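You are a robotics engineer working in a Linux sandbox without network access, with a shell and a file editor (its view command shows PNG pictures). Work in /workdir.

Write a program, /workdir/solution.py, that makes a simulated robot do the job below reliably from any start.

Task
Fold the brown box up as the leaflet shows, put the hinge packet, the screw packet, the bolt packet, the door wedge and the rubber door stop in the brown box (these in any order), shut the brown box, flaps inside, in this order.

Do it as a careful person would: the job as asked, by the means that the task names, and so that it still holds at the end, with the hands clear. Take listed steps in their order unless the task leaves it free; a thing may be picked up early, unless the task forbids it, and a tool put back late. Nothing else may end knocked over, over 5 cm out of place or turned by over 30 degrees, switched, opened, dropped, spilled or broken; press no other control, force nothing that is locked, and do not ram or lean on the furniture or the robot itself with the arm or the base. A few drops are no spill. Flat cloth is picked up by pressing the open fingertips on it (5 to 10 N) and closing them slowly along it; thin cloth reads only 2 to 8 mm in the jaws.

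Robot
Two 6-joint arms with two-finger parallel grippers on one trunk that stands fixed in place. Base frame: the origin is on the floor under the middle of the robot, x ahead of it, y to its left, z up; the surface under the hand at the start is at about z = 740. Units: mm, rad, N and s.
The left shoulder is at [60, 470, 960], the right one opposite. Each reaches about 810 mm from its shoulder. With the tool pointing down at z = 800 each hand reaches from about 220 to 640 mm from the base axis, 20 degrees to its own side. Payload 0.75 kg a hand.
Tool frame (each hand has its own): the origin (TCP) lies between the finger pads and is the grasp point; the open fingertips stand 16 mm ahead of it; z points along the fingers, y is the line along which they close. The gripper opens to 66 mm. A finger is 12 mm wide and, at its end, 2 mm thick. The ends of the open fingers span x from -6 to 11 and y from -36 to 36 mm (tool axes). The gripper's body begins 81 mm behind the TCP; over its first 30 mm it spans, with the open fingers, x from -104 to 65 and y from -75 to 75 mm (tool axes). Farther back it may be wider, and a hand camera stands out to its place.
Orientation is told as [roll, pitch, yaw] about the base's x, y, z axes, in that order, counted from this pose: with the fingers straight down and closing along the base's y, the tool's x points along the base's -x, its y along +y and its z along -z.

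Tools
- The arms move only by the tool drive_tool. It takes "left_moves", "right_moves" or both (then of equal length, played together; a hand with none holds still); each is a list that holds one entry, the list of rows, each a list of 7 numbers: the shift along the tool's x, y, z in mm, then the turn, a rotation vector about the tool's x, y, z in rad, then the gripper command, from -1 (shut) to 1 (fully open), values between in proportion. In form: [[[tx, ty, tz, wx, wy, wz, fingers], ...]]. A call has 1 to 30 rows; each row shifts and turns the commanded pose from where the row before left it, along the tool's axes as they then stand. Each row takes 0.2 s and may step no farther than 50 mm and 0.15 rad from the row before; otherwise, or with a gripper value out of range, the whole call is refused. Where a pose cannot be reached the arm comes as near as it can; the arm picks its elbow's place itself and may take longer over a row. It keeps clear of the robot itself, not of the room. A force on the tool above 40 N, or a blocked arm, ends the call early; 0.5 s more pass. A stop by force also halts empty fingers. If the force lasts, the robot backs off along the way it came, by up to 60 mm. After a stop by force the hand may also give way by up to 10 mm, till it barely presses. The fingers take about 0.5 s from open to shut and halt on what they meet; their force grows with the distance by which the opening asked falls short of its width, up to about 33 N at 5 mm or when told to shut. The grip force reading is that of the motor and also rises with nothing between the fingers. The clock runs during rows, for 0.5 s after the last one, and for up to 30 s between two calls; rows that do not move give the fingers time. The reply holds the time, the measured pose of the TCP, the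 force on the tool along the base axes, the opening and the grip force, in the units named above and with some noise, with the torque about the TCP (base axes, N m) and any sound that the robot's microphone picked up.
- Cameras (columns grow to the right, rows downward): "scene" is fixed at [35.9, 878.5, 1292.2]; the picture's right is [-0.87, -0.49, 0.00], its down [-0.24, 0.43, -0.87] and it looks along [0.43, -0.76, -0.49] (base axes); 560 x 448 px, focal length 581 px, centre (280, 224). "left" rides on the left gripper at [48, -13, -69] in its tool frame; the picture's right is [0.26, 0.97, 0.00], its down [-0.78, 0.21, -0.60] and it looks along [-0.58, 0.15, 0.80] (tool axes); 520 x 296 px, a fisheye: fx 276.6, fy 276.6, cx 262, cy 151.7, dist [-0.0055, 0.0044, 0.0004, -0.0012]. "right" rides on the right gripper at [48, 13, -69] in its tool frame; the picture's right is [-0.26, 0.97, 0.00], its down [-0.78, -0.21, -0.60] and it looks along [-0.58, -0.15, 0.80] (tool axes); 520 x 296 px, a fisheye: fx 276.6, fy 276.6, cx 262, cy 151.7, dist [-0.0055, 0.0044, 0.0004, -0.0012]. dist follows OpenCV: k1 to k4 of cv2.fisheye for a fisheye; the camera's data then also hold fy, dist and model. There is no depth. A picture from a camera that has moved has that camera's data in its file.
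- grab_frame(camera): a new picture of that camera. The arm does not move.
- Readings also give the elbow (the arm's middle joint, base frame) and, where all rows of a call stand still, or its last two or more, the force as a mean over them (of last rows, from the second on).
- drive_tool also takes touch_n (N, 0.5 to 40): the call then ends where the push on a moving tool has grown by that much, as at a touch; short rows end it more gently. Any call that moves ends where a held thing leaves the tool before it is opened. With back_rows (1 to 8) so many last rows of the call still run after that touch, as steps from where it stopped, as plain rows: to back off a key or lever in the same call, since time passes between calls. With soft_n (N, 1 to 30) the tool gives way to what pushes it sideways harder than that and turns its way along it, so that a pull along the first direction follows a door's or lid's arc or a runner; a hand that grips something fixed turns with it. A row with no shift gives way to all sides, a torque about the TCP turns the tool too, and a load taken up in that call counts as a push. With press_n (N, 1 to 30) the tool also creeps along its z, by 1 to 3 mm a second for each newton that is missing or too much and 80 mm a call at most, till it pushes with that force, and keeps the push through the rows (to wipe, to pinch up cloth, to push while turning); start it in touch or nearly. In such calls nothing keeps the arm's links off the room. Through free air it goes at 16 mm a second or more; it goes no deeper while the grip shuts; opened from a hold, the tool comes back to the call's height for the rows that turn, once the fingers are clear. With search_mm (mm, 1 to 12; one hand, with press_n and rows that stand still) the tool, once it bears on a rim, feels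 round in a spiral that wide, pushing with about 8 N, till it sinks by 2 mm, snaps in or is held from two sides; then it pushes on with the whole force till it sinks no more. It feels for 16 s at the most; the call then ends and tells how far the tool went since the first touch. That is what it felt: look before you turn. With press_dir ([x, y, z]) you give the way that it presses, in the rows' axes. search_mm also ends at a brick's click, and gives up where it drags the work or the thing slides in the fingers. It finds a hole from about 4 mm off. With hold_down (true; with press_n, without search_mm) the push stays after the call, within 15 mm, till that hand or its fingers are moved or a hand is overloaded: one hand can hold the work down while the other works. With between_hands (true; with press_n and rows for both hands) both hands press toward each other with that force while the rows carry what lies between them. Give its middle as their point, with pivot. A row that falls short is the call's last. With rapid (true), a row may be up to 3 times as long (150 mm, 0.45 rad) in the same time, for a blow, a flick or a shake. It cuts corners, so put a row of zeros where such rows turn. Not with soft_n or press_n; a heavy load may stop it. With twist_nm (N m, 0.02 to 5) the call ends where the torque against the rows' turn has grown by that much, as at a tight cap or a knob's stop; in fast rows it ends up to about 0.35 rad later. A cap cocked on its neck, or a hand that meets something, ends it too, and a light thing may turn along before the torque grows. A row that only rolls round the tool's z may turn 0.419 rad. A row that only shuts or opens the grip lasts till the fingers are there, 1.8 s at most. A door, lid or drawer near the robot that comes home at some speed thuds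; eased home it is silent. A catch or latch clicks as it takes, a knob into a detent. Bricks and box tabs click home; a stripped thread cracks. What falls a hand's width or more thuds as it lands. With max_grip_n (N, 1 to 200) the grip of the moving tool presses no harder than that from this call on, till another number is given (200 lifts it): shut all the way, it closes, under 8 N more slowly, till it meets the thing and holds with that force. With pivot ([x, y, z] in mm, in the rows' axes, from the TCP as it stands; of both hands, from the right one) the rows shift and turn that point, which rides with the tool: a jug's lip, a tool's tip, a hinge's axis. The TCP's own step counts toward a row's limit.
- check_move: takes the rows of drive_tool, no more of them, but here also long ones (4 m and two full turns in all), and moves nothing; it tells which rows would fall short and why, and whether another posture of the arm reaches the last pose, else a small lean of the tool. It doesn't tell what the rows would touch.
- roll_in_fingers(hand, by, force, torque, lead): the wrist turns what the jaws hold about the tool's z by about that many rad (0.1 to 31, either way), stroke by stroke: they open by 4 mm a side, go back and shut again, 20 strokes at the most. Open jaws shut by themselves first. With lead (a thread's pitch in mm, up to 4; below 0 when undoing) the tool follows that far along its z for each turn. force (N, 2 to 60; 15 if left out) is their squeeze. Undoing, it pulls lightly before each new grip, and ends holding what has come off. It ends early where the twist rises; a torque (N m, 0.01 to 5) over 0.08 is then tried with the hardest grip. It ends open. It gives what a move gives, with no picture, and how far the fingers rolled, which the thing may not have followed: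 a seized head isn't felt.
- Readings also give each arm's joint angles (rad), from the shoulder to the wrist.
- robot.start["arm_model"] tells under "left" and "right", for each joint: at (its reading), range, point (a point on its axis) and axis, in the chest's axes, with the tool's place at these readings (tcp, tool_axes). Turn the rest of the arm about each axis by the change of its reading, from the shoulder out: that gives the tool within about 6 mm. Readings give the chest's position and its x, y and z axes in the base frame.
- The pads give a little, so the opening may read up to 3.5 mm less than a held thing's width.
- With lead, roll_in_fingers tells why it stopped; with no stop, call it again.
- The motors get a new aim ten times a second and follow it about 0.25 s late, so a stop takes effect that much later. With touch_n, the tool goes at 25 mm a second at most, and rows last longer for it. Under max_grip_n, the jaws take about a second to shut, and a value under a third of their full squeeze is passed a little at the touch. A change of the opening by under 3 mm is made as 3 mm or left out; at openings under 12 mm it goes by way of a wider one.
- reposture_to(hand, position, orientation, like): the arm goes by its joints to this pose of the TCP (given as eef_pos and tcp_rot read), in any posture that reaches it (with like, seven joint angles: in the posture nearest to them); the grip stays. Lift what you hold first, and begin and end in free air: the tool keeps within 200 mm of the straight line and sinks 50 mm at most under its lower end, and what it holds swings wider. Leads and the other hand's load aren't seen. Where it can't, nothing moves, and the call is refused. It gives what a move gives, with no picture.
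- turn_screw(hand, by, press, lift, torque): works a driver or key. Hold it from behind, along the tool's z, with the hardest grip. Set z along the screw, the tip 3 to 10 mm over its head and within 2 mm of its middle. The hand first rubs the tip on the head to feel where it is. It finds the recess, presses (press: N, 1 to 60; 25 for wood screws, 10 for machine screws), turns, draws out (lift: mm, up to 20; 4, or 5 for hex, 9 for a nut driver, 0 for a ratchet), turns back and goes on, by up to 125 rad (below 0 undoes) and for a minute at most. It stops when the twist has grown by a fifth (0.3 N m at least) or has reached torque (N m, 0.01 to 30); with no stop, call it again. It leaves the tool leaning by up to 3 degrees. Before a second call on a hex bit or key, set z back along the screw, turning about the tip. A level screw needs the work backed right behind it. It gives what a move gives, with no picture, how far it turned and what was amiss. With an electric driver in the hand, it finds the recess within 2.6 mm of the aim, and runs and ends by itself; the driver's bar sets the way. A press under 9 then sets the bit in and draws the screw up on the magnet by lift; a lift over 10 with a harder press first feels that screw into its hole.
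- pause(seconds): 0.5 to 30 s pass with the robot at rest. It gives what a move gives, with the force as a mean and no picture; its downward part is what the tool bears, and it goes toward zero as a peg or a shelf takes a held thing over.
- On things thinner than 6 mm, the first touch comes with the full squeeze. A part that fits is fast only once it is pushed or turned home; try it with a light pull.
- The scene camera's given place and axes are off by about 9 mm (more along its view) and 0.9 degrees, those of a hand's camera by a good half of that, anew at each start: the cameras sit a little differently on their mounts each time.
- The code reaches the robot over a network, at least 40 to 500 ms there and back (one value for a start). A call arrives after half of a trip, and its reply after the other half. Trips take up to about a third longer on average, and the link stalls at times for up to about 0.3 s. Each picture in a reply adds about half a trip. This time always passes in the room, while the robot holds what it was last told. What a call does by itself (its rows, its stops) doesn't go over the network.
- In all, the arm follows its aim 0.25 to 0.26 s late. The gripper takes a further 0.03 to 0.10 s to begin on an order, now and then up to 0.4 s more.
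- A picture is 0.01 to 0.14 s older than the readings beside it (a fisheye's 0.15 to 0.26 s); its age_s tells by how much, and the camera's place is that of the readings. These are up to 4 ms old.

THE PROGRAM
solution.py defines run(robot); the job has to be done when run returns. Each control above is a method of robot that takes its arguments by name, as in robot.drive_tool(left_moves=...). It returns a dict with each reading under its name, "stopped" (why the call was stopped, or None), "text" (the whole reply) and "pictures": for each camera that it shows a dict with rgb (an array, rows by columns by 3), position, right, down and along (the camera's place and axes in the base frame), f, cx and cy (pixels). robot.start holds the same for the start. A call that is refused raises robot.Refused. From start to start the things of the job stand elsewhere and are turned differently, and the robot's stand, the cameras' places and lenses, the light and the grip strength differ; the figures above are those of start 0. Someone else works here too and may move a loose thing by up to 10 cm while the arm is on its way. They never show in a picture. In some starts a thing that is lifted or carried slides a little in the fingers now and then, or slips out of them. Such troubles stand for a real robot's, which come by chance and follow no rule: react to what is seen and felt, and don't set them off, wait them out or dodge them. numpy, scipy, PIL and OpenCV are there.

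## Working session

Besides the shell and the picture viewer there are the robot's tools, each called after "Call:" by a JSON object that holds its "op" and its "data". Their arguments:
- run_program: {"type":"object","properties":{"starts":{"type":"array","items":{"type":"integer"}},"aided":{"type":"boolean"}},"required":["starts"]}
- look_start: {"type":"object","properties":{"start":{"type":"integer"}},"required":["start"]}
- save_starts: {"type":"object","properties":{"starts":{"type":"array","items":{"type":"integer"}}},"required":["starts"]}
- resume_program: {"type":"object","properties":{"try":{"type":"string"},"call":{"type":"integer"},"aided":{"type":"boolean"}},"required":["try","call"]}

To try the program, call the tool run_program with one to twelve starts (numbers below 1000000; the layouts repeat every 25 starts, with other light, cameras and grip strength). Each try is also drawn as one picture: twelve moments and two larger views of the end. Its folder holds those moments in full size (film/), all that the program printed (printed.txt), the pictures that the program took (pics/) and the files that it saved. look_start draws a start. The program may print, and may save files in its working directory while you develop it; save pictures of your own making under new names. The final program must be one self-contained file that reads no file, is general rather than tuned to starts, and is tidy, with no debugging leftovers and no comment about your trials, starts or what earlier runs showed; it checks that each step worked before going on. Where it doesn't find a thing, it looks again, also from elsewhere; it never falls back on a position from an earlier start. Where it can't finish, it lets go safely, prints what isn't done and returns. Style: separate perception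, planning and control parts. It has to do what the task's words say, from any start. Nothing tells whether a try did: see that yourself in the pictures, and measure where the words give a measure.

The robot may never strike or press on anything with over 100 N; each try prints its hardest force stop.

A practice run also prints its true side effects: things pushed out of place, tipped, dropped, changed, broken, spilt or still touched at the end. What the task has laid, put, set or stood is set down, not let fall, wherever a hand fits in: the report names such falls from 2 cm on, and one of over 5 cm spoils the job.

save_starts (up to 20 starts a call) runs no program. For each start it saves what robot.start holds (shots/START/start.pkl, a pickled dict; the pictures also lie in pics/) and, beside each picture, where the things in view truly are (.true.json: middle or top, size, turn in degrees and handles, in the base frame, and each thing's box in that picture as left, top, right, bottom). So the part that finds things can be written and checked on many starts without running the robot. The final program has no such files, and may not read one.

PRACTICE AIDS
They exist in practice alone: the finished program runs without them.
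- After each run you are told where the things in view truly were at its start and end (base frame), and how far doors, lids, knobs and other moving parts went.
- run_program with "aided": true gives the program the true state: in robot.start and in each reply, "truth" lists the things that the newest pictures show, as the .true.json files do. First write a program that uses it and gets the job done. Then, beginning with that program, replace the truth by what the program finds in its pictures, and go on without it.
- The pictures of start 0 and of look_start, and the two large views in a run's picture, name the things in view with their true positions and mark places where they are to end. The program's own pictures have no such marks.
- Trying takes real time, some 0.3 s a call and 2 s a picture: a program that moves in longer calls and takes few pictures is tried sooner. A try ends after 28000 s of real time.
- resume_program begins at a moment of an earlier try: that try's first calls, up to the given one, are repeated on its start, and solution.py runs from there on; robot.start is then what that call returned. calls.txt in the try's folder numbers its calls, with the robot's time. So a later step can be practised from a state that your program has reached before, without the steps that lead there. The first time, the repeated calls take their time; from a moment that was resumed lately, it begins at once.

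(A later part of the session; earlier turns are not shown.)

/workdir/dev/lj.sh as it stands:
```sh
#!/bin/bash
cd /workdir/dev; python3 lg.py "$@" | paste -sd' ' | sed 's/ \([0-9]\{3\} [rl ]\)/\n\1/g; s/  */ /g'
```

```bash
cd /workdir; dev/lj.sh 079_start80 255 302 rw | cut -c1-170; echo; dev/lj.sh 079_start31 289 340 lw | cut -c1-170
```

```text
255 r [337 -300 888] [403 -299 888] z[-0 16] F[6 3 -1] w65.8 g0 
256 look [396.2 -55.2 737.4] 0 {'front wall': -1, 'wall top': 15, 'inner wall': 5}
257 r [397 -174 766] [397 -240 766] z[0 0] F[2 -1 3] w65.8 g0 
258 r [395 -175 742] [396 -240 742] z[-0 -0] F[-4 -4 28] w65.1 g0 
259 r [395 -175 742] [396 -231 742] z[-0 -0] F[-7 -11 27] w56.8 g8 
260 r [396 -174 742] [397 -227 756] z[-0 -14] F[-9 -14 30] w55.1 g10 
261 r [397 -172 743] [398 -218 768] z[0 -28] F[-8 -14 27] w52.4 g7 
262 r [397 -171 743] [397 -211 773] z[0 -37] F[-7 -12 26] w49.6 g8 
263 r [397 -170 807] [398 -236 812] z[-0 -4] F[-1 0 -4] w66.0 g0 
264 r [339 -294 888] [405 -294 888] z[-1 17] F[5 4 -0] w66.0 g0 
265 look [398.3 -50.9 737.5] 1 {'front wall': -2, 'wall top': 25, 'inner wall': 8}
266 r [342 -363 970] [342 -429 970] z[-0 0] F[1 0 -4] w66.0 g0 
267 r [342 -364 971] [343 -430 971] z[-0 -0] F[1 1 -3] w66.0 g0 
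268 r [343 -364 971] [343 -430 971] z[0 0] F[1 1 -3] w66.0 g0 
269 r [343 -364 972] [343 -430 972] z[0 0] F[0 -0 -2] w66.0 g0 
270 r [341 -235 911] [407 -234 911] z[0 0] F[-5 -5 -1] w66.0 g0 
271 look [402.2 -54.7 738.9] 1 {}
272 r [402 -193 798] [403 -245 757] z[-1 38] F[-2 0 3] w66.0 g0 
273 r [408 -164 743] [408 -210 743] z[-0 0] F[-5 -9 3] w45.7 g2 
274 r [409 -183 742] [409 -189 742] z[0 1] F[2 -6 21] w6.3 g19 
275 r [409 -184 744] [409 -188 744] z[0 1] F[5 1 5] w3.6 g21 
276 r [406 -182 742] [406 -188 742] z[0 1] F[3 -4 14] w5.4 g21 
277 r [406 -182 744] [406 -185 745] z[0 -21] F[8 7 -2] w4.1 g21 
278 r [406 -177 771] [406 -179 772] z[-0 -10] F[5 4 -2] w2.0 g21 
279 r [405 -154 837] [406 -197 844] z[-0 -9] F[-0 0 -4] w44.0 g0 
280 r [348 -289 896] [414 -287 896] z[-0 27] F[6 2 -1] w66.0 g0 
281 look [401.3 -53.3 737.2] 1 {'front wall': 23, 'wall top': 45, 'inner wall': 27}
282 r [405 -130 776] [406 -187 742] z[0 30] F[-3 -2 3] w66.0 g0 
283 r [400 -95 834] [401 -134 781] z[-1 54] F[-0 -2 3] w66.0 g0 
284 r [401 -102 771] [402 -143 772] z[-1 -0] F[-4 -3 4] w40.8 g1 
285 r [400 -116 758] [401 -135 758] z[-0 0] F[0 -0 -0] w19.4 g6 stopped in row 11 (right hand): the held thing left the tool
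286 r [401 -114 758] [401 -136 758] z[-0 0] F[-0 -0 2] w21.2 g3 
287 r [403 -110 759] [403 -135 759] z[0 1] F[-10 -10 4] w24.8 g4 
288 r [407 -106 761] [407 -130 760] z[1 1] F[2 2 1] w24.8 g2 stopped in row 8 (right hand): the held thing left the tool;
289 r [407 -105 761] [407 -130 761] z[1 1] F[-1 -1 2] w24.8 g2 
290 r [407 -105 761] [407 -130 761] z[1 1] F[-0 -1 1] w24.8 g2 
291 r [407 -105 761] [407 -130 761] z[1 1] F[-0 -1 2] w25.0 g2 
292 r [407 -105 759] [408 -134 762] z[1 -7] F[-5 -6 5] w28.9 g1 
293 r [405 -117 759] [405 -125 759] z[1 2] F[5 6 -3] w8.3 g20 
294 r [408 -120 759] [408 -128 760] z[1 -2] F[-5 -5 3] w8.3 g20 
295 r [408 -120 759] [408 -129 759] z[1 -3] F[-4 -6 3] w8.7 g13 
296 r [404 -120 745] [404 -129 745] z[0 -2] F[7 5 13] w8.8 g12 
297 r [403 -121 742] [403 -130 743] z[-0 -3] F[4 2 12] w9.2 g10 
298 r [404 -115 742] [404 -136 743] z[0 -3] F[-2 -2 4] w20.2 g0 
299 r [404 -93 821] [405 -159 824] z[1 -2] F[-0 -1 -3] w65.6 g0 
300 r [344 -171 940] [409 -170 941] z[0 2] F[5 7 0] w65.6 g0 
301 look [408. -44.1 738. ] 1 {'front wall': 52, 'wall top': 41, 'inner wall': 64}
302 r [345 -362 974] [346 -428 972] z[1 2] F[5 2 0] w65.6 g0 

289 look [401.9 58. 740.1] 180 {}
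290 l [399 247 760] [399 195 800] z[-1 -38] F[-1 1 2] w66.0 g0 -> 398,64,741 y-180 t0 iw25.3 wt8.9 fw-0.0
292 l [400 246 760] [400 195 800] z[-0 -38] F[-0 -1 2] w66.0 g0 -> 398,64,741 y-180 t0 iw25.3 wt8.9 fw-0.0
294 l [405 214 744] [406 169 744] z[-0 -0] F[-6 8 3] w45.2 g2 -> 398,64,741 y-180 t0 iw41.5 wt15.9 fw2.7
296 l [407 195 743] [407 188 743] z[0 -1] F[2 5 21] w6.4 g19 -> 399,64,741 y-180 t0 iw58.9 wt28.6 fw-0.2
298 l [407 191 748] [407 188 746] z[0 21] F[8 -6 -2] w4.0 g22 -> 399,64,741 y-179 t0 iw48.8 wt63.3 fw1.8
300 l [406 183 775] [406 181 774] z[0 10] F[8 -4 -2] w2.0 g22 -> 398,64,741 y-179 t0 iw31.1 wt35.4 fw33.3
302 l [403 202 848] [403 159 841] z[-0 9] F[-1 1 -3] w44.0 g0 -> 398,64,741 y-179 t0 iw31.7 wt33.2 fw25.2
304 l [412 293 897] [346 293 896] z[0 -27] F[5 -2 0] w66.0 g0 -> 399,64,741 y-179 t0 fw25.2
306 look [402.3 57.6 739.4] 180 {'front wall': 27, 'wall top': 43, 'inner wall': 20}
307 l [405 191 745] [405 135 780] z[0 -32] F[-4 3 3] w66.0 g0 -> 399,64,741 y-179 t0 wt33.2 iw31.6 fw25.2
309 l [401 141 782] [401 102 836] z[-1 -54] F[-0 4 4] w66.0 g0 -> 399,64,741 y-179 t0 iw31.6 wt33.2 fw90.5
311 l [400 147 775] [401 106 775] z[-1 0] F[-5 3 5] w40.4 g1 -> 399,64,741 y-179 t0 wt66.4 iw60.5 fw86.4
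313 l [401 141 762] [401 120 762] z[-0 -0] F[2 -0 7] w20.8 g4 -> 399,64,741 y-179 t0 iw85.1 wt75.8 fw88.6
315 l [402 141 759] [402 116 759] z[0 -1] F[-5 6 5] w24.8 g3 -> 399,64,741 y-179 t0 iw81.2 fw88.4 wt73.5
317 l [402 140 758] [402 115 759] z[0 -1] F[-5 6 4] w25.2 g3 -> 399,63,741 y-180 t0 iw80.9 fw88.5 wt73.5
319 l [403 140 758] [403 115 759] z[0 -1] F[-5 7 3] w24.8 g3 -> 400,63,741 y-180 t0 iw81.2 fw88.0 wt73.8
321 l [403 143 758] [403 114 754] z[0 8] F[-5 6 5] w28.8 g2 -> 400,63,741 y-180 t0 iw82.3 fw88.5 wt74.4
323 l [400 133 754] [400 125 754] z[-0 -1] F[6 -6 -3] w8.4 g21 -> 397,57,743 y-180 t1 iw112.3 fw90.1 wt67.6
325 l [402 137 755] [402 129 755] z[0 3] F[-6 6 2] w8.4 g21 -> 399,61,742 y-179 t0 iw111.8 fw90.4 wt68.2
327 l [402 138 755] [402 129 754] z[-0 3] F[-5 6 2] w8.8 g13 -> 399,61,742 y-179 t0 iw111.6 fw90.4 wt68.4
329 l [400 138 744] [400 130 743] z[-0 3] F[4 -2 17] w8.8 g12 -> 398,61,741 y-179 t0 fw90.0 iw110.4 wt69.7
331 l [400 138 743] [400 130 743] z[-0 3] F[1 1 18] w8.8 g9 -> 398,61,741 y-179 t0 fw90.0 iw110.3 wt69.8
333 l [401 144 744] [401 124 743] z[-0 4] F[-3 4 10] w19.6 g0 -> 399,62,741 y-179 t0 fw89.4 iw105.5 wt67.7
335 l [400 167 820] [399 101 816] z[-0 3] F[-0 -0 -4] w66.0 g0 -> 398,59,742 y-179 t0 iw65.3 wt41.8 fw52.0
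337 l [408 178 936] [342 178 936] z[-0 -1] F[5 -6 0] w66.0 g0 -> 398,59,742 y-179 t0 iw65.3 wt41.8 fw52.0
339 look [401. 51.4 738.4] 180 {'front wall': 52, 'wall top': 40, 'inner wall': 66}
340 l [344 431 972] [344 365 972] z[0 -0] F[6 -2 1] w66.0 g0 -> 398,59,742 y-179 t0 wt41.8 iw65.3 fw52.0
```

```bash
cd /workdir; dev/lj.sh 079_start70 325 368 lw | cut -c1-150; echo; dev/lj.sh 079_start74 312 330 lw | cut -c1-150;  echo; dev/lj.sh 079_start64 333 386 lw | cut -c1-150; echo; dev/lj.sh 079_start31 352 420 lw | cut -c1-150; sed -n 1,47p src/c_model.py
```

```text
 -> 392,49,741 y-179 t0 iw8.3 wt44.1 fw1.2
326 l [400 178 745] [400 175 745] z[1 -1] F[0 5 21] w2.2 g31 -> 392,49,741 y-179 t0 iw3.0 wt85.7 fw-0.2
328 l [400 176 748] [400 174 747] z[1 21] F[10 -8 -1] w2.2 g31 -> 392,49,741 y-179 t0 iw5.0 wt103.0 fw2.4
330 l [398 169 773] [398 167 772] z[-0 10] F[8 -6 -3] w2.2 g31 -> 391,50,741 y-178 t0 iw0.8 wt64.5 fw34.3
332 l [394 193 848] [394 150 841] z[-0 9] F[0 0 -3] w43.7 g0 -> 391,50,741 y-178 t0 iw0.9 wt56.9 fw26.2
334 l [404 282 895] [338 282 895] z[0 -27] F[6 -2 -1] w65.9 g0 -> 391,50,741 y-178 t0 fw26.2
336 look [396.5 47.7 737.9] -179 {'front wall': 27, 'wall top': 43, 'inner wall': 20}
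337 l [396 179 743] [396 123 778] z[0 -32] F[-4 2 3] w65.9 g0 -> 391,50,741 y-178 t0 wt56.9 fw26.1 iw0.8
339 l [392 130 779] [392 92 832] z[0 -54] F[1 3 2] w65.9 g1 -> 391,50,741 y-178 t0 iw0.8 wt54.7 fw90.6
341 l [395 131 777] [395 91 777] z[0 -1] F[-1 -3 6] w39.6 g2 -> 392,49,741 y-178 t0 wt98.7 iw16.6 fw90.6
343 l [395 130 763] [395 108 763] z[0 -1] F[0 -1 12] w21.5 g8 -> 392,49,741 y-178 t0 iw57.3 wt98.5 fw90.5
345 l [395 129 758] [395 105 758] z[0 -1] F[-6 8 8] w24.1 g5 -> 392,49,741 y-178 t0 iw57.1 fw90.5 wt98.2
347 l [395 129 758] [395 105 759] z[0 -1] F[-4 6 8] w23.7 g4 -> 392,48,741 y-178 t0 iw57.7 fw90.5 wt98.2
349 l [395 129 758] [395 105 758] z[0 -1] F[-4 7 7] w23.7 g4 -> 392,48,741 y-178 t0 iw57.7 fw90.5 wt98.2
351 l [395 128 758] [395 105 758] z[0 -1] F[-4 5 6] w23.7 g4 -> 393,48,741 y-179 t0 iw57.7 fw90.5 wt98.2
353 l [395 130 757] [396 103 753] z[-0 8] F[-5 5 8] w27.8 g4 -> 393,49,741 y-179 t0 iw58.1 fw90.4 wt98.0
355 l [394 124 754] [394 116 754] z[0 -1] F[6 -5 -1] w8.1 g28 -> 391,44,743 y-179 t1 iw109.7 fw90.0 wt70.4
357 l [395 125 754] [395 117 754] z[0 3] F[-4 5 4] w8.5 g30 -> 392,45,741 y-179 t0 iw106.3 fw90.4 wt74.0
359 l [395 126 754] [395 117 754] z[0 3] F[-3 4 3] w8.9 g17 -> 392,45,741 y-179 t0 iw105.9 fw90.3 wt74.4
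361 l [395 126 746] [395 117 745] z[0 3] F[2 -0 22] w8.9 g13 click, click -> 392,45,741 y-179 t0 fw90.4 iw100.7 wt79.7
363 l [395 126 746] [395 117 745] z[0 3] F[-1 0 23] w8.9 g10 -> 392,45,741 y-179 t0 fw90.3 iw100.7 wt79.7
365 l [396 131 746] [396 112 745] z[0 3] F[-1 4 16] w18.9 g0 -> 393,42,741 y-179 t0 fw89.5 iw99.3 wt79.7
367 l [393 154 818] [393 89 814] z[-0 3] F[-1 -1 -3] w65.9 g0 -> 393,40,741 y-179 t0 wt79.7 iw99.3 fw89.5

312 l [402 136 763] [402 111 763] z[0 -0] F[-2 3 5] w24.6 g4 -> 399,56,741 y-179 t0 iw53.0 wt97.6 fw90.2
314 l [402 135 763] [402 110 763] z[0 -0] F[-3 4 4] w24.6 g3 -> 399,56,741 y-179 t0 iw53.0 wt97.6 fw90.2
316 l [402 138 763] [403 109 759] z[0 9] F[-4 6 6] w28.4 g2 -> 400,57,741 y-179 t0 iw53.5 fw90.2 wt97.9
318 l [403 131 761] [403 122 761] z[0 -1] F[5 -6 -0] w8.1 g31 -> 400,51,743 y-179 t1 iw110.4 fw90.0 wt69.7
320 l [403 133 761] [404 125 760] z[0 3] F[-6 6 5] w8.6 g32 -> 401,54,741 y-178 t0 iw106.9 fw90.5 wt73.3
322 l [403 133 761] [404 125 760] z[0 3] F[-4 4 4] w8.8 g14 -> 401,54,741 y-178 t0 iw106.4 fw90.4 wt73.8
324 l [401 134 745] [402 125 744] z[-0 4] F[5 -5 15] w8.8 g13 click, click -> 400,54,741 y-178 t0 fw90.4 iw99.8 wt80.6
326 l [401 134 745] [402 126 744] z[-0 4] F[3 -3 14] w8.8 g10 -> 400,54,741 y-178 t0 fw90.3 iw99.8 wt80.6
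328 l [402 140 746] [403 121 744] z[-0 4] F[-2 2 15] w18.9 g0 -> 401,52,741 y-178 t0 fw89.5 iw98.6 wt80.5
330 l [400 163 822] [401 97 817] z[-0 4] F[-0 1 -2] w65.8 g0 -> 402,52,741 y-178 t0 wt80.5 iw98.6 fw89.5

333 l [403 254 757] [403 202 798] z[0 -38] F[4 -2 -2] w65.9 g0 -> 408,58,741 y179 t0 iw6.0 wt23.7 fw-0.0
335 l [413 222 744] [414 177 744] z[1 1] F[-6 8 4] w45.6 g2 -> 408,58,741 y179 t0 iw11.6 wt38.4 fw1.9
337 l [414 192 742] [414 190 742] z[2 -0] F[4 -0 17] w2.4 g33 -> 408,58,741 y179 t0 iw10.5 wt81.3 fw-0.2
339 l [413 192 747] [413 189 747] z[3 22] F[8 -9 -3] w2.4 g34 -> 408,59,741 y179 t0 iw9.3 wt100.1 fw4.2
341 l [410 184 773] [410 182 772] z[2 10] F[8 -8 -6] w2.2 g33 -> 406,60,741 y180 t0 iw4.7 wt60.2 fw36.6
343 l [409 208 849] [409 165 841] z[2 10] F[0 -2 -3] w44.1 g0 -> 406,60,741 y180 t0 iw4.8 wt55.7 fw26.6
345 l [409 302 891] [343 301 891] z[0 -26] F[6 -2 -0] w65.9 g0 -> 406,60,741 y180 t0 fw26.6
347 look [399.9 63.8 737.1] -179 {'front wall': 27, 'wall top': 44, 'inner wall': 21}
348 l [402 197 745] [403 141 779] z[1 -31] F[-4 3 4] w65.9 g0 -> 406,60,741 y180 t0 wt55.6 iw4.8 fw26.6
350 l [401 196 743] [401 139 777] z[0 -31] F[-4 2 2] w65.9 g0 -> 406,60,741 y180 t0 wt55.6 fw26.6 iw4.8
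352 l [396 145 781] [396 107 835] z[-0 -55] F[0 5 3] w65.9 g0 -> 406,60,741 y180 t0 iw4.9 wt54.9 fw90.6
354 l [400 150 775] [401 110 775] z[0 0] F[-5 -0 5] w40.2 g2 -> 407,60,741 y180 t0 wt97.6 iw20.0 fw88.9
356 l [401 146 761] [401 126 761] z[1 0] F[1 -3 10] w20.2 g6 -> 407,60,741 y180 t0 wt97.7 iw60.8 fw88.7
358 l [402 146 749] [403 121 749] z[1 0] F[-6 4 11] w25.1 g6 -> 407,60,741 y180 t0 iw62.0 fw88.7 wt96.9
360 l [403 146 749] [403 121 748] z[1 0] F[-3 3 11] w24.9 g6 -> 407,60,741 y180 t0 iw62.0 fw88.7 wt96.9
362 l [402 146 749] [403 121 748] z[1 0] F[-3 3 11] w25.1 g6 -> 407,60,741 y180 t0 iw62.0 fw88.7 wt96.9
364 l [403 146 748] [403 121 748] z[1 0] F[-3 2 10] w25.1 g6 -> 407,60,741 y180 t0 iw62.1 fw88.7 wt96.8
366 l [402 150 747] [402 120 743] z[1 9] F[-4 4 13] w30.2 g4 -> 406,62,741 y180 t0 iw59.3 fw90.5 wt96.2
368 l [403 144 743] [403 136 743] z[1 -1] F[6 -5 5] w8.1 g33 -> 407,58,743 y-180 t1 fw90.0 iw110.2 wt69.9
370 l [403 145 743] [403 137 742] z[1 4] F[-3 2 8] w8.4 g33 -> 407,59,741 y-180 t0 fw90.4 iw106.2 wt74.1
372 l [403 146 743] [403 137 742] z[1 4] F[-1 0 9] w8.7 g14 -> 407,59,741 y-180 t0 fw90.0 iw105.8 wt74.5
374 l [403 154 744] [404 135 743] z[0 5] F[-3 3 14] w19.5 g0 -> 408,59,741 y-180 t0 fw89.5 iw99.5 wt79.5
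376 l [402 178 820] [403 112 815] z[1 4] F[-0 -0 -2] w65.9 g0 -> 408,59,741 y-180 t0 wt79.5 iw99.5 fw89.5
378 l [407 191 934] [342 189 933] z[0 1] F[5 -6 0] w65.9 g0 -> 408,59,741 y-180 t0 wt79.5 fw89.5 iw99.5
380 look [401.4 62.2 737.3] -179 {'front wall': 90, 'wall top': 87, 'inner wall': 93}
381 l [437 145 803] [371 142 802] z[1 -0] F[1 0 2] w65.9 g0 -> 408,59,741 y-180 t0 wt79.5 iw99.5 fw89.5
383 l [434 143 802] [368 140 802] z[0 -0] F[-1 1 2] w65.9 g0 -> 408,59,741 y-180 t0 wt79.5 iw99.5 fw89.5
385 l [433 141 833] [367 139 833] z[-0 -0] F[1 0 -4] w65.9 g0 click, click -> 408,59,741 y-180 t0 wt90.0 iw89.2 fw89.4

 -> 400,62,741 y-180 t0 wt41.6 iw65.2 fw90.5
353 l [401 145 775] [402 104 775] z[-1 0] F[-4 3 4] w40.8 g2 -> 400,62,741 y-180 t0 iw81.7 wt46.4 fw85.3
355 l [401 139 761] [401 118 761] z[-0 0] F[0 -2 4] w20.4 g1 -> 400,62,741 y-180 t0 iw100.1 fw88.6 wt60.2
357 l [401 139 761] [401 114 761] z[-0 -0] F[-4 5 2] w24.8 g2 -> 400,62,741 y-180 t0 iw96.0 fw88.1 wt59.5
359 l [401 139 762] [401 115 762] z[-0 0] F[-3 5 1] w24.0 g2 -> 401,61,742 y-180 t0 iw95.6 fw88.1 wt59.5
361 l [402 138 762] [401 114 762] z[-0 0] F[-4 4 2] w24.0 g2 -> 401,61,742 y-180 t0 iw95.6 fw88.1 wt59.5
363 l [402 138 762] [402 114 762] z[-0 -0] F[-3 4 2] w24.0 g2 -> 401,60,742 y-180 t0 iw95.6 fw88.1 wt59.5
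365 l [403 141 761] [403 113 757] z[0 9] F[-5 6 4] w28.0 g1 -> 401,61,741 y-180 t0 iw95.8 fw88.2 wt60.4
367 l [401 132 758] [401 124 759] z[-0 -1] F[6 -6 -3] w8.4 g19 -> 399,56,742 y180 t1 iw116.6 fw90.3 wt63.1
369 l [402 136 760] [402 127 760] z[0 3] F[-4 6 3] w8.4 g19 -> 401,60,742 y-180 t1 iw115.9 fw90.4 wt63.8
371 l [402 136 760] [402 127 760] z[0 4] F[-6 6 3] w8.8 g14 -> 401,60,742 y-180 t1 iw115.9 fw90.4 wt63.8
373 l [400 137 746] [400 128 746] z[-1 4] F[4 -4 13] w8.8 g12 -> 401,60,741 y-179 t0 fw90.4 iw113.4 wt66.5
375 l [399 137 744] [399 128 743] z[-1 4] F[6 -4 11] w8.8 g9 -> 401,60,741 y-179 t0 fw90.3 iw112.8 wt67.1
377 l [401 142 744] [401 123 743] z[-0 4] F[-1 1 12] w18.8 g0 -> 402,58,741 y-180 t0 fw89.8 iw110.1 wt66.0
379 l [402 164 821] [401 98 817] z[-0 4] F[0 1 -3] w66.0 g0 -> 402,56,741 y-180 t0 iw68.7 wt41.6 fw52.2
381 l [409 175 938] [343 176 938] z[-0 -0] F[6 -6 1] w66.0 g0 -> 402,56,741 y-180 t0 iw68.7 wt41.6 fw52.2
383 look [404.3 48.7 738.9] 180 {'front wall': 52, 'wall top': 40, 'inner wall': 64}
384 l [343 430 971] [342 364 972] z[0 -1] F[4 -2 0] w66.0 g0 -> 402,56,741 y-180 t0 wt41.6 iw68.7 fw52.2
386 l [342 430 971] [341 364 971] z[0 -0] F[1 -1 -1] w66.0 g0 -> 402,56,741 y-180 t0 iw68.7 fw52.2
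388 l [342 430 971] [341 364 971] z[0 -0] F[1 -0 0] w66.0 g0 -> 403,59,741 y-180 t0 iw68.6 fw51.8
390 l [413 231 912] [347 232 912] z[-0 -1] F[-5 4 -1] w66.0 g0 -> 403,59,741 y-180 t0 iw68.6 fw51.8
392 look [406.7 51.9 739.6] 179 {}
393 l [408 166 765] [408 116 808] z[-0 -40] F[-4 2 4] w66.0 g0 -> 403,59,741 y-180 t0 iw68.6 wt41.6 fw51.8
395 l [406 135 783] [405 96 837] z[-1 -54] F[1 4 3] w66.0 g0 -> 403,59,741 y-180 t0 wt41.5 iw68.6 fw90.5
397 l [406 141 774] [406 101 773] z[-0 0] F[-4 4 3] w40.8 g2 -> 403,58,741 y-180 t0 iw85.1 wt45.7 fw85.8
399 l [406 135 759] [406 115 759] z[-0 0] F[3 -3 4] w20.0 g1 -> 403,58,741 y-180 t0 iw101.8 fw88.8 wt60.2
401 l [404 135 744] [404 112 744] z[-0 0] F[-5 6 4] w23.6 g1 -> 403,58,741 y-180 t0 iw101.5 fw88.7 wt59.9
403 l [404 135 743] [404 111 743] z[-0 0] F[-3 4 3] w23.6 g2 -> 403,58,741 y-180 t0 iw101.0 fw88.7 wt59.9
405 l [404 135 743] [404 111 743] z[-0 0] F[-2 3 3] w23.6 g2 -> 403,58,741 y-180 t0 iw100.9 fw88.7 wt59.9
407 l [404 135 743] [404 111 743] z[-0 0] F[-2 4 3] w23.6 g2 -> 403,58,741 y-180 t0 iw100.9 fw88.7 wt59.9
409 l [405 138 747] [404 110 743] z[-0 8] F[-8 8 14] w28.0 g2 -> 403,60,741 y-180 t0 iw97.4 fw90.6 wt58.6
411 l [406 129 743] [406 120 744] z[-0 -1] F[6 -7 2] w8.4 g21 -> 404,53,744 y180 t2 fw90.3 iw115.6 wt64.2
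413 l [405 132 743] [405 124 743] z[-0 3] F[-5 4 8] w8.4 g21 -> 403,56,741 y180 t0 fw90.4 iw114.8 wt65.0
415 l [405 132 744] [405 123 743] z[-0 4] F[-5 5 7] w8.8 g14 -> 403,56,741 y180 t0 fw90.3 iw114.8 wt65.0
417 l [406 140 744] [406 121 743] z[-0 4] F[-4 4 11] w19.2 g0 -> 403,56,741 y180 t0 fw89.9 iw111.6 wt64.4
419 l [406 161 820] [405 95 816] z[-0 4] F[0 1 -4] w65.6 g0 -> 404,53,741 y180 t0 iw68.7 wt41.6 fw52.3

# The box frame has its origin on the table under the middle of the base, y toward the lid, z up.
CARD = 1.4                      # half the card's thickness; the hinges lie at this height
SIDE_X, END_Y, EAR_Y, WALL = 106.55, 81.55, 78.2, 48.05
WING_X, LID = 102.0, 153.15
Panel = namedtuple('Panel', 'parent hinge outward outline')


def sided(kind, sign):
    return ('right ' if sign > 0 else 'left ') + kind


def _panels():
    """The flat blank: each panel's parent, hinge, direction away from the hinge and convex outline."""
    def band(y0, half0, y1, half1):
        return [(-half0, y0), (half0, y0), (half1, y1), (-half1, y1)]

    panels = {
        'base': (None, (0, 0), (0, 1), band(-END_Y, SIDE_X, END_Y, SIDE_X)),
        'front wall': ('base', (0, -END_Y), (0, -1), band(-END_Y, 108, -129.6, 108)),
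        'wall top': ('front wall', (0, -129.6), (0, -1), band(-129.6, 105, -136.3, 105)),
        'inner wall': ('wall top', (0, -136.3), (0, -1), band(-136.3, 104.6, -181, 102)),
        'back wall': ('base', (0, END_Y), (0, 1), band(END_Y, 108, 129.6, 108)),
        'lid': ('back wall', (0, 129.6), (0, 1), band(129.6, WING_X, 282.7, WING_X)),
        'lid flap': ('lid', (0, 282.7), (0, 1), band(282.7, 97, 322, 86)),
    }
    for s in (1, -1):
        side = sided('side', s)
        for name, parent, hinge, outward, outline in (
                ('side', 'base', (SIDE_X, 0), (1, 0), [(SIDE_X, -EAR_Y), (154.8, -EAR_Y), (154.8, EAR_Y), (SIDE_X, EAR_Y)]),
                ('front ear', side, (132, -EAR_Y), (0, -1),
                 [(110.6, -EAR_Y), (153.3, -EAR_Y), (153.3, -117), (143.8, -137), (110.6, -137)]),
                ('back ear', side, (132, EAR_Y), (0, 1),
                 [(110.6, EAR_Y), (153.3, EAR_Y), (153.3, 112.3), (143.2, 132.4), (110.6, 132.4)]),
                ('lid wing', 'lid', (WING_X, 206), (1, 0),
                 [(WING_X, 135.2), (112, 137.5), (122, 146), (132, 160), (142.3, 179.2), (142.3, 259.8), (WING_X, 275.2)]),
                ('tab', 'inner wall', (60, -181), (0, -1), [(43, -181), (77, -181), (77, -184.2), (43, -184.2)])):
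            panels[sided(name, s)] = (parent, (s * hinge[0], hinge[1]), (s * outward[0], outward[1]),
                                      [(s * x, y) for x, y in outline])
    return {name: Panel(parent, vec(*hinge, 0), vec(*outward, 0), np.c_[outline, np.zeros(len(outline))])
            for name, (parent, hinge, outward, outline) in panels.items()}


PANELS = _panels()
NAMES = list(PANELS)
```

```bash
cd /workdir; sed -n 172,264p src/e_plan.py; cat dev/lj.sh; cat dev/lj.py 2>/dev/null | head -30; dev/lj.sh 079_start31 223 260 lw | cut -c1-150; dev/lj.sh 079_start74 222 259 lw | cut -c1-150;  dev/lj.sh 077_start74 222 259 lw | cut -c1-150
```

```text
Flap = namedtuple('Flap', 'hinge outward length')


def flap_of(name, along):
    """A flap of the lying blank, with the point of its hinge at which it is worked."""
    panel = PANELS[name]
    if name == 'wall top':
        return Flap(vec(along, -132, 0), panel.outward, 49.0)
    hinge = panel.hinge + np.abs(np.cross(panel.outward, UP)) * along
    return Flap(hinge, panel.outward, ((panel.outline - hinge) @ panel.outward).max())


def rest_after(peak):
    """The angle to which a crease springs back."""
    return 0.63 * (peak - 17.5) + 1.3


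def reach_of(flap, angle):
    """How far the flap's edge stands out beyond its crease, seen from above."""
    return flap.length * cos(angle) + CARD * sin(angle)


def stand_for(flap, angle):
    """How far behind the crease the inner finger stands, so that the outer one comes down beside the flap."""
    return min(flap.length + 6, OPEN - 5 - reach_of(flap, angle))


def crease_stroke(length, angle, stand, peak):
    """One finger stands on the card behind the crease while the other lifts the flap by its edge and bends it.

    Returns (tilt of the hand, angle of the flap, opening) for the part in which the edge sticks to the finger,
    and for the part in which it slides.
    """
    def state(tilt, bend):
        if bend <= 90 + tilt:
            return tilt, bend, length * cos(bend - tilt) + CARD * sin(bend - tilt) + stand * cos(tilt) - CARD * sin(tilt)
        return tilt, bend, (CARD + stand * sin(bend) + CARD * cos(bend)) / sin(bend - tilt)

    sticking, sliding = [], []
    for tilt in np.linspace(0, 38, 9):
        bend = tilt + np.degrees(np.arcsin(min(1, sin(angle) + stand / length * sin(tilt))))
        sticking.append(state(tilt, bend))
        if bend - tilt >= 56:
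            end = peak if stand > 0.72 * length else min(peak, 132)
            for bend in np.linspace(bend, end, int(max(0, end - bend) / 8) + 2)[1:]:
                tilt = max(tilt, min(38, bend - 65)) if bend < 140 else np.interp(bend, (140, 155, 178), (38, 32, 7))
                sliding.append(state(tilt, bend))
            break
    return sticking, sliding


def add_stroke(script, flap, angle, stand, peak):
    """Go on from a pinch: bend the flap, let go of it and lift the hand."""
    spot, level = script.last.point, script.last.axes
    sticking, sliding = crease_stroke(flap.length, angle, stand, peak)

    def hand(tilt, opening, squeeze=0):
        return dict(axes=turn(np.cross(flap.outward, UP), tilt) @ level, opening=max(0, opening - squeeze),
                    offset=fingertip(level, -flap.outward, opening))

    for k, (tilt, _, opening) in enumerate(sticking[1:], 1):
        script.to(**hand(tilt, opening, 8), pace=0.65)
        if k in (3, 6, len(sticking) - 1):
            script.bear(max_grip_n=8 if k > 3 else 12 if angle < 12 else 10)
    for tilt, _, opening in sliding:
        script.to(**hand(tilt, opening, 2), force=script.last.force * (1, 1, 0) - 16 * UP, pace=0.46, rows=2)
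    if sliding:
        script.to(rows=2).call(max_grip_n=18)
    tilt, _, opening = (sticking + sliding)[-1]
    script.to(**hand(tilt, opening + 4), force=-12 * UP)
    for tilt, _, opening in [state for state in sliding[-2::-1] if state[1] > 130]:
        script.to(**hand(tilt, opening + 4), pace=0.6)
    script.to(**hand(min(tilt, 20), OPEN), rows=5).to(**hand(4, OPEN), force=-2 * UP)
    return script.to(spot + UP * 5, force=0 * UP).to(spot + UP * 70).call()


def plan_pinch(arm, frame, flap, angle, peak):
    """Stand one finger behind a crease and close the other on the flap's edge, so that a stroke can follow."""
    stand = stand_for(flap, angle)
    spot, width = flap.hinge - flap.outward * (stand + 1) + UP * 2 * CARD, stand + reach_of(flap, angle)

    def write(axes):
        axes = turn(np.cross(flap.outward, UP), -2.6 if angle < 12 else 0) @ axes
        script = Script(frame, spot + UP * 60, axes, offset=fingertip(axes, -flap.outward, OPEN))
        script.ease_to(spot + UP * (flap.length * sin(min(angle, 40)) + 9))
        script.to(spot + UP * 6, pace=0.3).to(spot, force=-2 * UP, pace=0.15).to(force=-20 * UP).to().call()
        script.to(opening=width - (14 if angle < 33 else 8), offset=fingertip(axes, -flap.outward, width),
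                  force=-20 * UP - flap.outward * (4.5 + 1.5 * frame.axes[0] @ flap.outward))
        return script.bear(max_grip_n=12 if angle < 12 else 10)

    return choose(arm, write, swung(tool_axes(-UP, flap.outward), 40),
                  then=lambda script: add_stroke(script, flap, angle, stand, peak))

#!/bin/bash
cd /workdir/dev; python3 lg.py "$@" | paste -sd' ' | sed 's/ \([0-9]\{3\} [rl ]\)/\n\1/g; s/  */ /g'
223 l [404 197 923] [338 196 923] z[-0 0] F[5 -4 -1] w66.0 g0 
224 l [404 197 923] [338 197 923] z[-0 0] F[4 -3 -1] w66.0 g0 -> 393,66,742 y-180 t0 wt-0.0 iw-0.0 fw0.3
226 l [398 247 749] [397 182 751] z[-0 -2] F[1 -1 2] w66.0 g0 -> 393,66,742 y-180 t0 iw-0.0 wt-0.0 fw0.3
228 l [397 248 740] [396 183 743] z[-0 -3] F[1 -2 25] w65.2 g0 -> 393,66,742 y-180 t0 iw-0.0 wt-0.0 fw0.0
230 l [397 245 740] [396 186 742] z[-1 -2] F[-5 11 27] w59.2 g11 -> 393,69,742 y-180 t0 iw-0.1 wt0.6 fw-0.1
232 l [396 242 754] [397 185 743] z[-1 12] F[-8 12 26] w58.4 g11 -> 395,68,741 y-179 t0 iw8.7 wt9.1 fw-0.2
234 l [397 235 767] [397 183 743] z[-0 25] F[-9 13 26] w56.8 g8 -> 395,67,742 y-179 t0 iw15.0 wt19.2 fw-0.2
236 l [398 228 775] [398 183 743] z[-1 34] F[-10 14 26] w55.6 g6 -> 396,66,742 y-179 t0 iw23.0 wt22.8 fw-0.2
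238 l [397 247 812] [396 181 810] z[-1 1] F[-0 -1 -4] w65.6 g0 -> 395,65,742 y-180 t0 iw5.5 wt5.6 fw-0.0
240 l [406 303 890] [341 304 890] z[-0 -17] F[6 -2 -1] w65.6 g0 -> 395,65,742 y-180 t0 iw5.5 wt5.6 fw-0.0
242 look [399.1 59.1 740. ] 180 {'front wall': 0, 'wall top': 6, 'inner wall': 2}
243 l [400 246 755] [400 181 758] z[-0 -3] F[2 0 1] w65.6 g0 -> 395,65,742 y-180 t0 iw5.5 wt5.6 fw-0.0
245 l [400 247 740] [399 181 743] z[0 -2] F[0 -0 24] w65.2 g0 -> 395,65,742 y-179 t0 iw5.5 wt5.6 fw-0.0
247 l [399 242 740] [399 183 742] z[-0 -2] F[-3 8 26] w58.4 g11 -> 395,67,741 y-180 t0 iw5.6 wt5.6 fw-0.2
249 l [399 239 754] [399 183 743] z[-0 12] F[-6 11 24] w57.2 g11 -> 396,66,741 y-179 t0 iw14.9 wt13.9 fw-0.2
251 l [399 231 767] [400 182 743] z[-0 26] F[-8 14 27] w55.2 g8 -> 396,65,742 y-179 t0 iw24.2 wt21.9 fw-0.2
253 l [400 225 773] [400 181 743] z[0 34] F[-8 15 26] w53.6 g7 -> 397,65,742 y-179 t0 iw35.2 wt22.7 fw-0.2
255 l [399 244 812] [398 178 811] z[-0 1] F[-1 0 -2] w66.0 g0 -> 397,64,742 y-179 t0 iw13.3 wt7.3 fw-0.0
257 l [408 299 890] [342 300 890] z[-0 -17] F[6 -3 -1] w66.0 g0 -> 397,64,742 y-179 t0 iw13.3 wt7.3 fw-0.0
259 look [400. 58.3 740.3] 180 {'front wall': 0, 'wall top': 13, 'inner wall': 4}
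260 l [400 243 766] [400 177 766] z[-0 -0] F[1 -0 2] w66.0 g0 -> 397,64,742 y-179 t0 iw13.3 wt7.3 fw-0.0
222 l [400 198 923] [334 197 923] z[-0 0] F[3 -3 -0] w65.6 g0 
223 l [400 197 923] [334 197 923] z[-0 0] F[3 -2 1] w65.6 g0 -> 393,65,742 y-179 t0 wt-0.0 iw-0.0 fw0.2
225 l [394 249 749] [394 183 751] z[0 -2] F[1 0 2] w65.6 g0 -> 393,65,742 y-179 t0 iw-0.0 wt-0.0 fw0.2
227 l [394 249 742] [394 183 745] z[0 -2] F[0 -0 29] w65.6 g0 -> 394,64,742 y-179 t0 iw-0.0 wt0.1 fw-0.0
229 l [394 247 742] [395 184 745] z[0 -2] F[-7 10 30] w62.9 g9 -> 394,65,742 y-179 t0 iw-0.0 wt0.4 fw-0.1
231 l [394 241 756] [395 184 745] z[-0 11] F[-8 12 25] w58.3 g12 -> 395,64,742 y-179 t0 iw8.6 wt8.9 fw-0.2
233 l [394 235 769] [395 183 745] z[-0 25] F[-8 13 27] w57.2 g6 -> 395,64,742 y-179 t0 iw14.7 wt19.6 fw-0.2
235 l [394 228 777] [395 182 745] z[-0 35] F[-8 13 24] w56.1 g6 -> 395,63,742 y-179 t0 iw14.9 wt30.1 fw-0.2
237 l [394 245 812] [394 179 811] z[-0 1] F[0 -0 -3] w66.0 g0 -> 395,62,742 y-179 t0 iw-1.4 wt9.9 fw-0.0
239 l [400 302 891] [334 301 891] z[0 -17] F[4 -2 -0] w66.0 g0 -> 395,62,742 y-179 t0 iw-1.4 wt9.9 fw-0.0
241 look [399. 58.1 739.5] -180 {'front wall': 1, 'wall top': 3, 'inner wall': 2}
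242 l [397 244 753] [398 178 756] z[0 -3] F[1 0 3] w66.0 g0 -> 395,62,742 y-179 t0 iw-1.4 wt9.9 fw-0.0
244 l [397 244 742] [397 179 745] z[0 -2] F[-2 1 29] w65.8 g0 -> 395,62,741 y-179 t0 iw-1.4 wt9.9 fw-0.0
246 l [397 242 742] [398 180 745] z[0 -2] F[-6 9 31] w61.8 g8 -> 395,63,741 y-179 t0 iw-1.3 wt9.9 fw-0.2
248 l [398 237 756] [398 178 744] z[0 12] F[-7 12 25] w60.5 g9 -> 397,61,742 y-179 t0 iw6.2 wt20.3 fw-0.2
250 l [397 230 769] [398 177 745] z[0 25] F[-7 12 24] w58.3 g8 -> 397,61,741 y-179 t0 iw13.1 wt30.9 fw-0.2
252 l [397 224 777] [398 177 745] z[-0 35] F[-6 11 26] w56.8 g8 -> 397,61,742 y-179 t0 iw13.8 wt41.6 fw-0.2
254 l [397 241 812] [397 176 810] z[0 1] F[0 1 -5] w65.1 g0 -> 397,61,742 y-179 t0 iw-0.2 wt17.4 fw-0.0
256 l [402 297 891] [337 297 891] z[1 -17] F[6 -3 -1] w65.1 g0 -> 397,61,742 y-179 t0 iw-0.2 wt17.4 fw-0.0
258 look [400.6 57.7 739.9] -179 {'front wall': 1, 'wall top': 11, 'inner wall': 2}
259 l [398 243 762] [399 178 762] z[0 0] F[1 0 3] w65.1 g0 -> 397,61,742 y-179 t0 iw-0.2 wt17.4 fw-0.0
222 l [337 429 967] [337 364 969] z[-0 -1] F[5 -2 -0] w65.8 g0 
223 l [337 430 967] [337 364 969] z[-0 -1] F[4 -0 -0] w65.8 g0 
224 l [397 188 921] [332 189 921] z[0 -1] F[-5 5 -1] w65.8 g0 
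225 look [393.8 60.5 740.2] -180 {}
226 l [263 176 804] [303 176 805] z[0 0] F[1 -1 3] w39.8 g0 
227 l [284 177 771] [286 177 771] z[0 0] F[2 1 0] w2.0 g33 
228 l [300 103 772] [297 102 772] z[0 -0] F[5 -7 -5] w2.9 g33 
229 l [321 152 832] [322 122 832] z[-0 0] F[-0 0 -4] w29.7 g0 
230 l [395 189 923] [329 190 923] z[-0 -1] F[1 -1 -3] w66.0 g0 
231 look [393.4 60.5 739.7] -180 {'right front ear': 86}
232 l [517 175 804] [477 175 804] z[-0 -1] F[-1 1 1] w39.6 g0 
233 l [520 177 804] [480 177 804] z[0 -0] F[-8 5 0] w39.6 g0 
234 l [501 178 771] [499 178 771] z[0 0] F[-2 2 4] w1.8 g32 
235 l [486 103 772] [489 102 772] z[-0 1] F[-12 10 4] w3.3 g33 
236 l [461 153 833] [460 123 833] z[0 -0] F[-1 -0 -4] w29.7 g0 
237 l [398 194 923] [332 194 923] z[0 0] F[5 -4 -0] w66.0 g0 
238 look [393.4 60.5 739.5] -180 {'left front ear': 85}
239 l [397 194 923] [331 193 923] z[0 0] F[3 -4 -0] w66.0 g0 
240 l [397 194 923] [331 194 923] z[0 0] F[4 -3 -1] w66.0 g0 -> 391,64,742 y-180 t0 wt-0.0 fw0.4 iw-0.0
242 l [391 244 748] [391 178 752] z[0 -3] F[-0 -1 2] w66.0 g0 -> 391,64,742 y-180 t0 iw-0.0 wt-0.0 fw0.4
244 l [391 246 747] [391 180 751] z[0 -3] F[1 -2 2] w66.0 g0 -> 391,64,742 y-180 t0 iw-0.0 wt-0.0 fw0.4
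246 l [390 247 742] [391 182 744] z[-0 -2] F[-4 2 26] w65.8 g0 -> 391,64,742 y-180 t0 iw-0.0 wt0.3 fw-0.0
248 l [390 244 742] [391 182 744] z[0 -2] F[-5 9 24] w61.4 g9 -> 391,64,742 y-180 t0 iw-0.0 wt0.7 fw-0.1
250 l [390 241 757] [391 182 744] z[0 12] F[-9 12 27] w60.5 g10 -> 391,64,742 y-180 t0 iw9.3 wt9.7 fw-0.2
252 l [391 234 770] [391 181 744] z[0 25] F[-9 14 28] w59.0 g5 -> 392,63,742 y-180 t0 iw15.0 wt20.8 fw-0.2
254 l [391 226 778] [392 179 744] z[-0 35] F[-9 14 25] w57.4 g6 -> 392,62,742 y-180 t0 iw21.3 wt26.7 fw-0.2
256 l [391 245 814] [391 179 812] z[0 1] F[-1 0 -4] w66.0 g0 -> 392,62,742 y-180 t0 iw5.3 wt8.4 fw-0.0
258 l [397 301 889] [331 300 889] z[0 -17] F[6 -3 -1] w66.0 g0 -> 392,62,742 y-180 t0 iw5.3 wt8.4 fw-0.0
```

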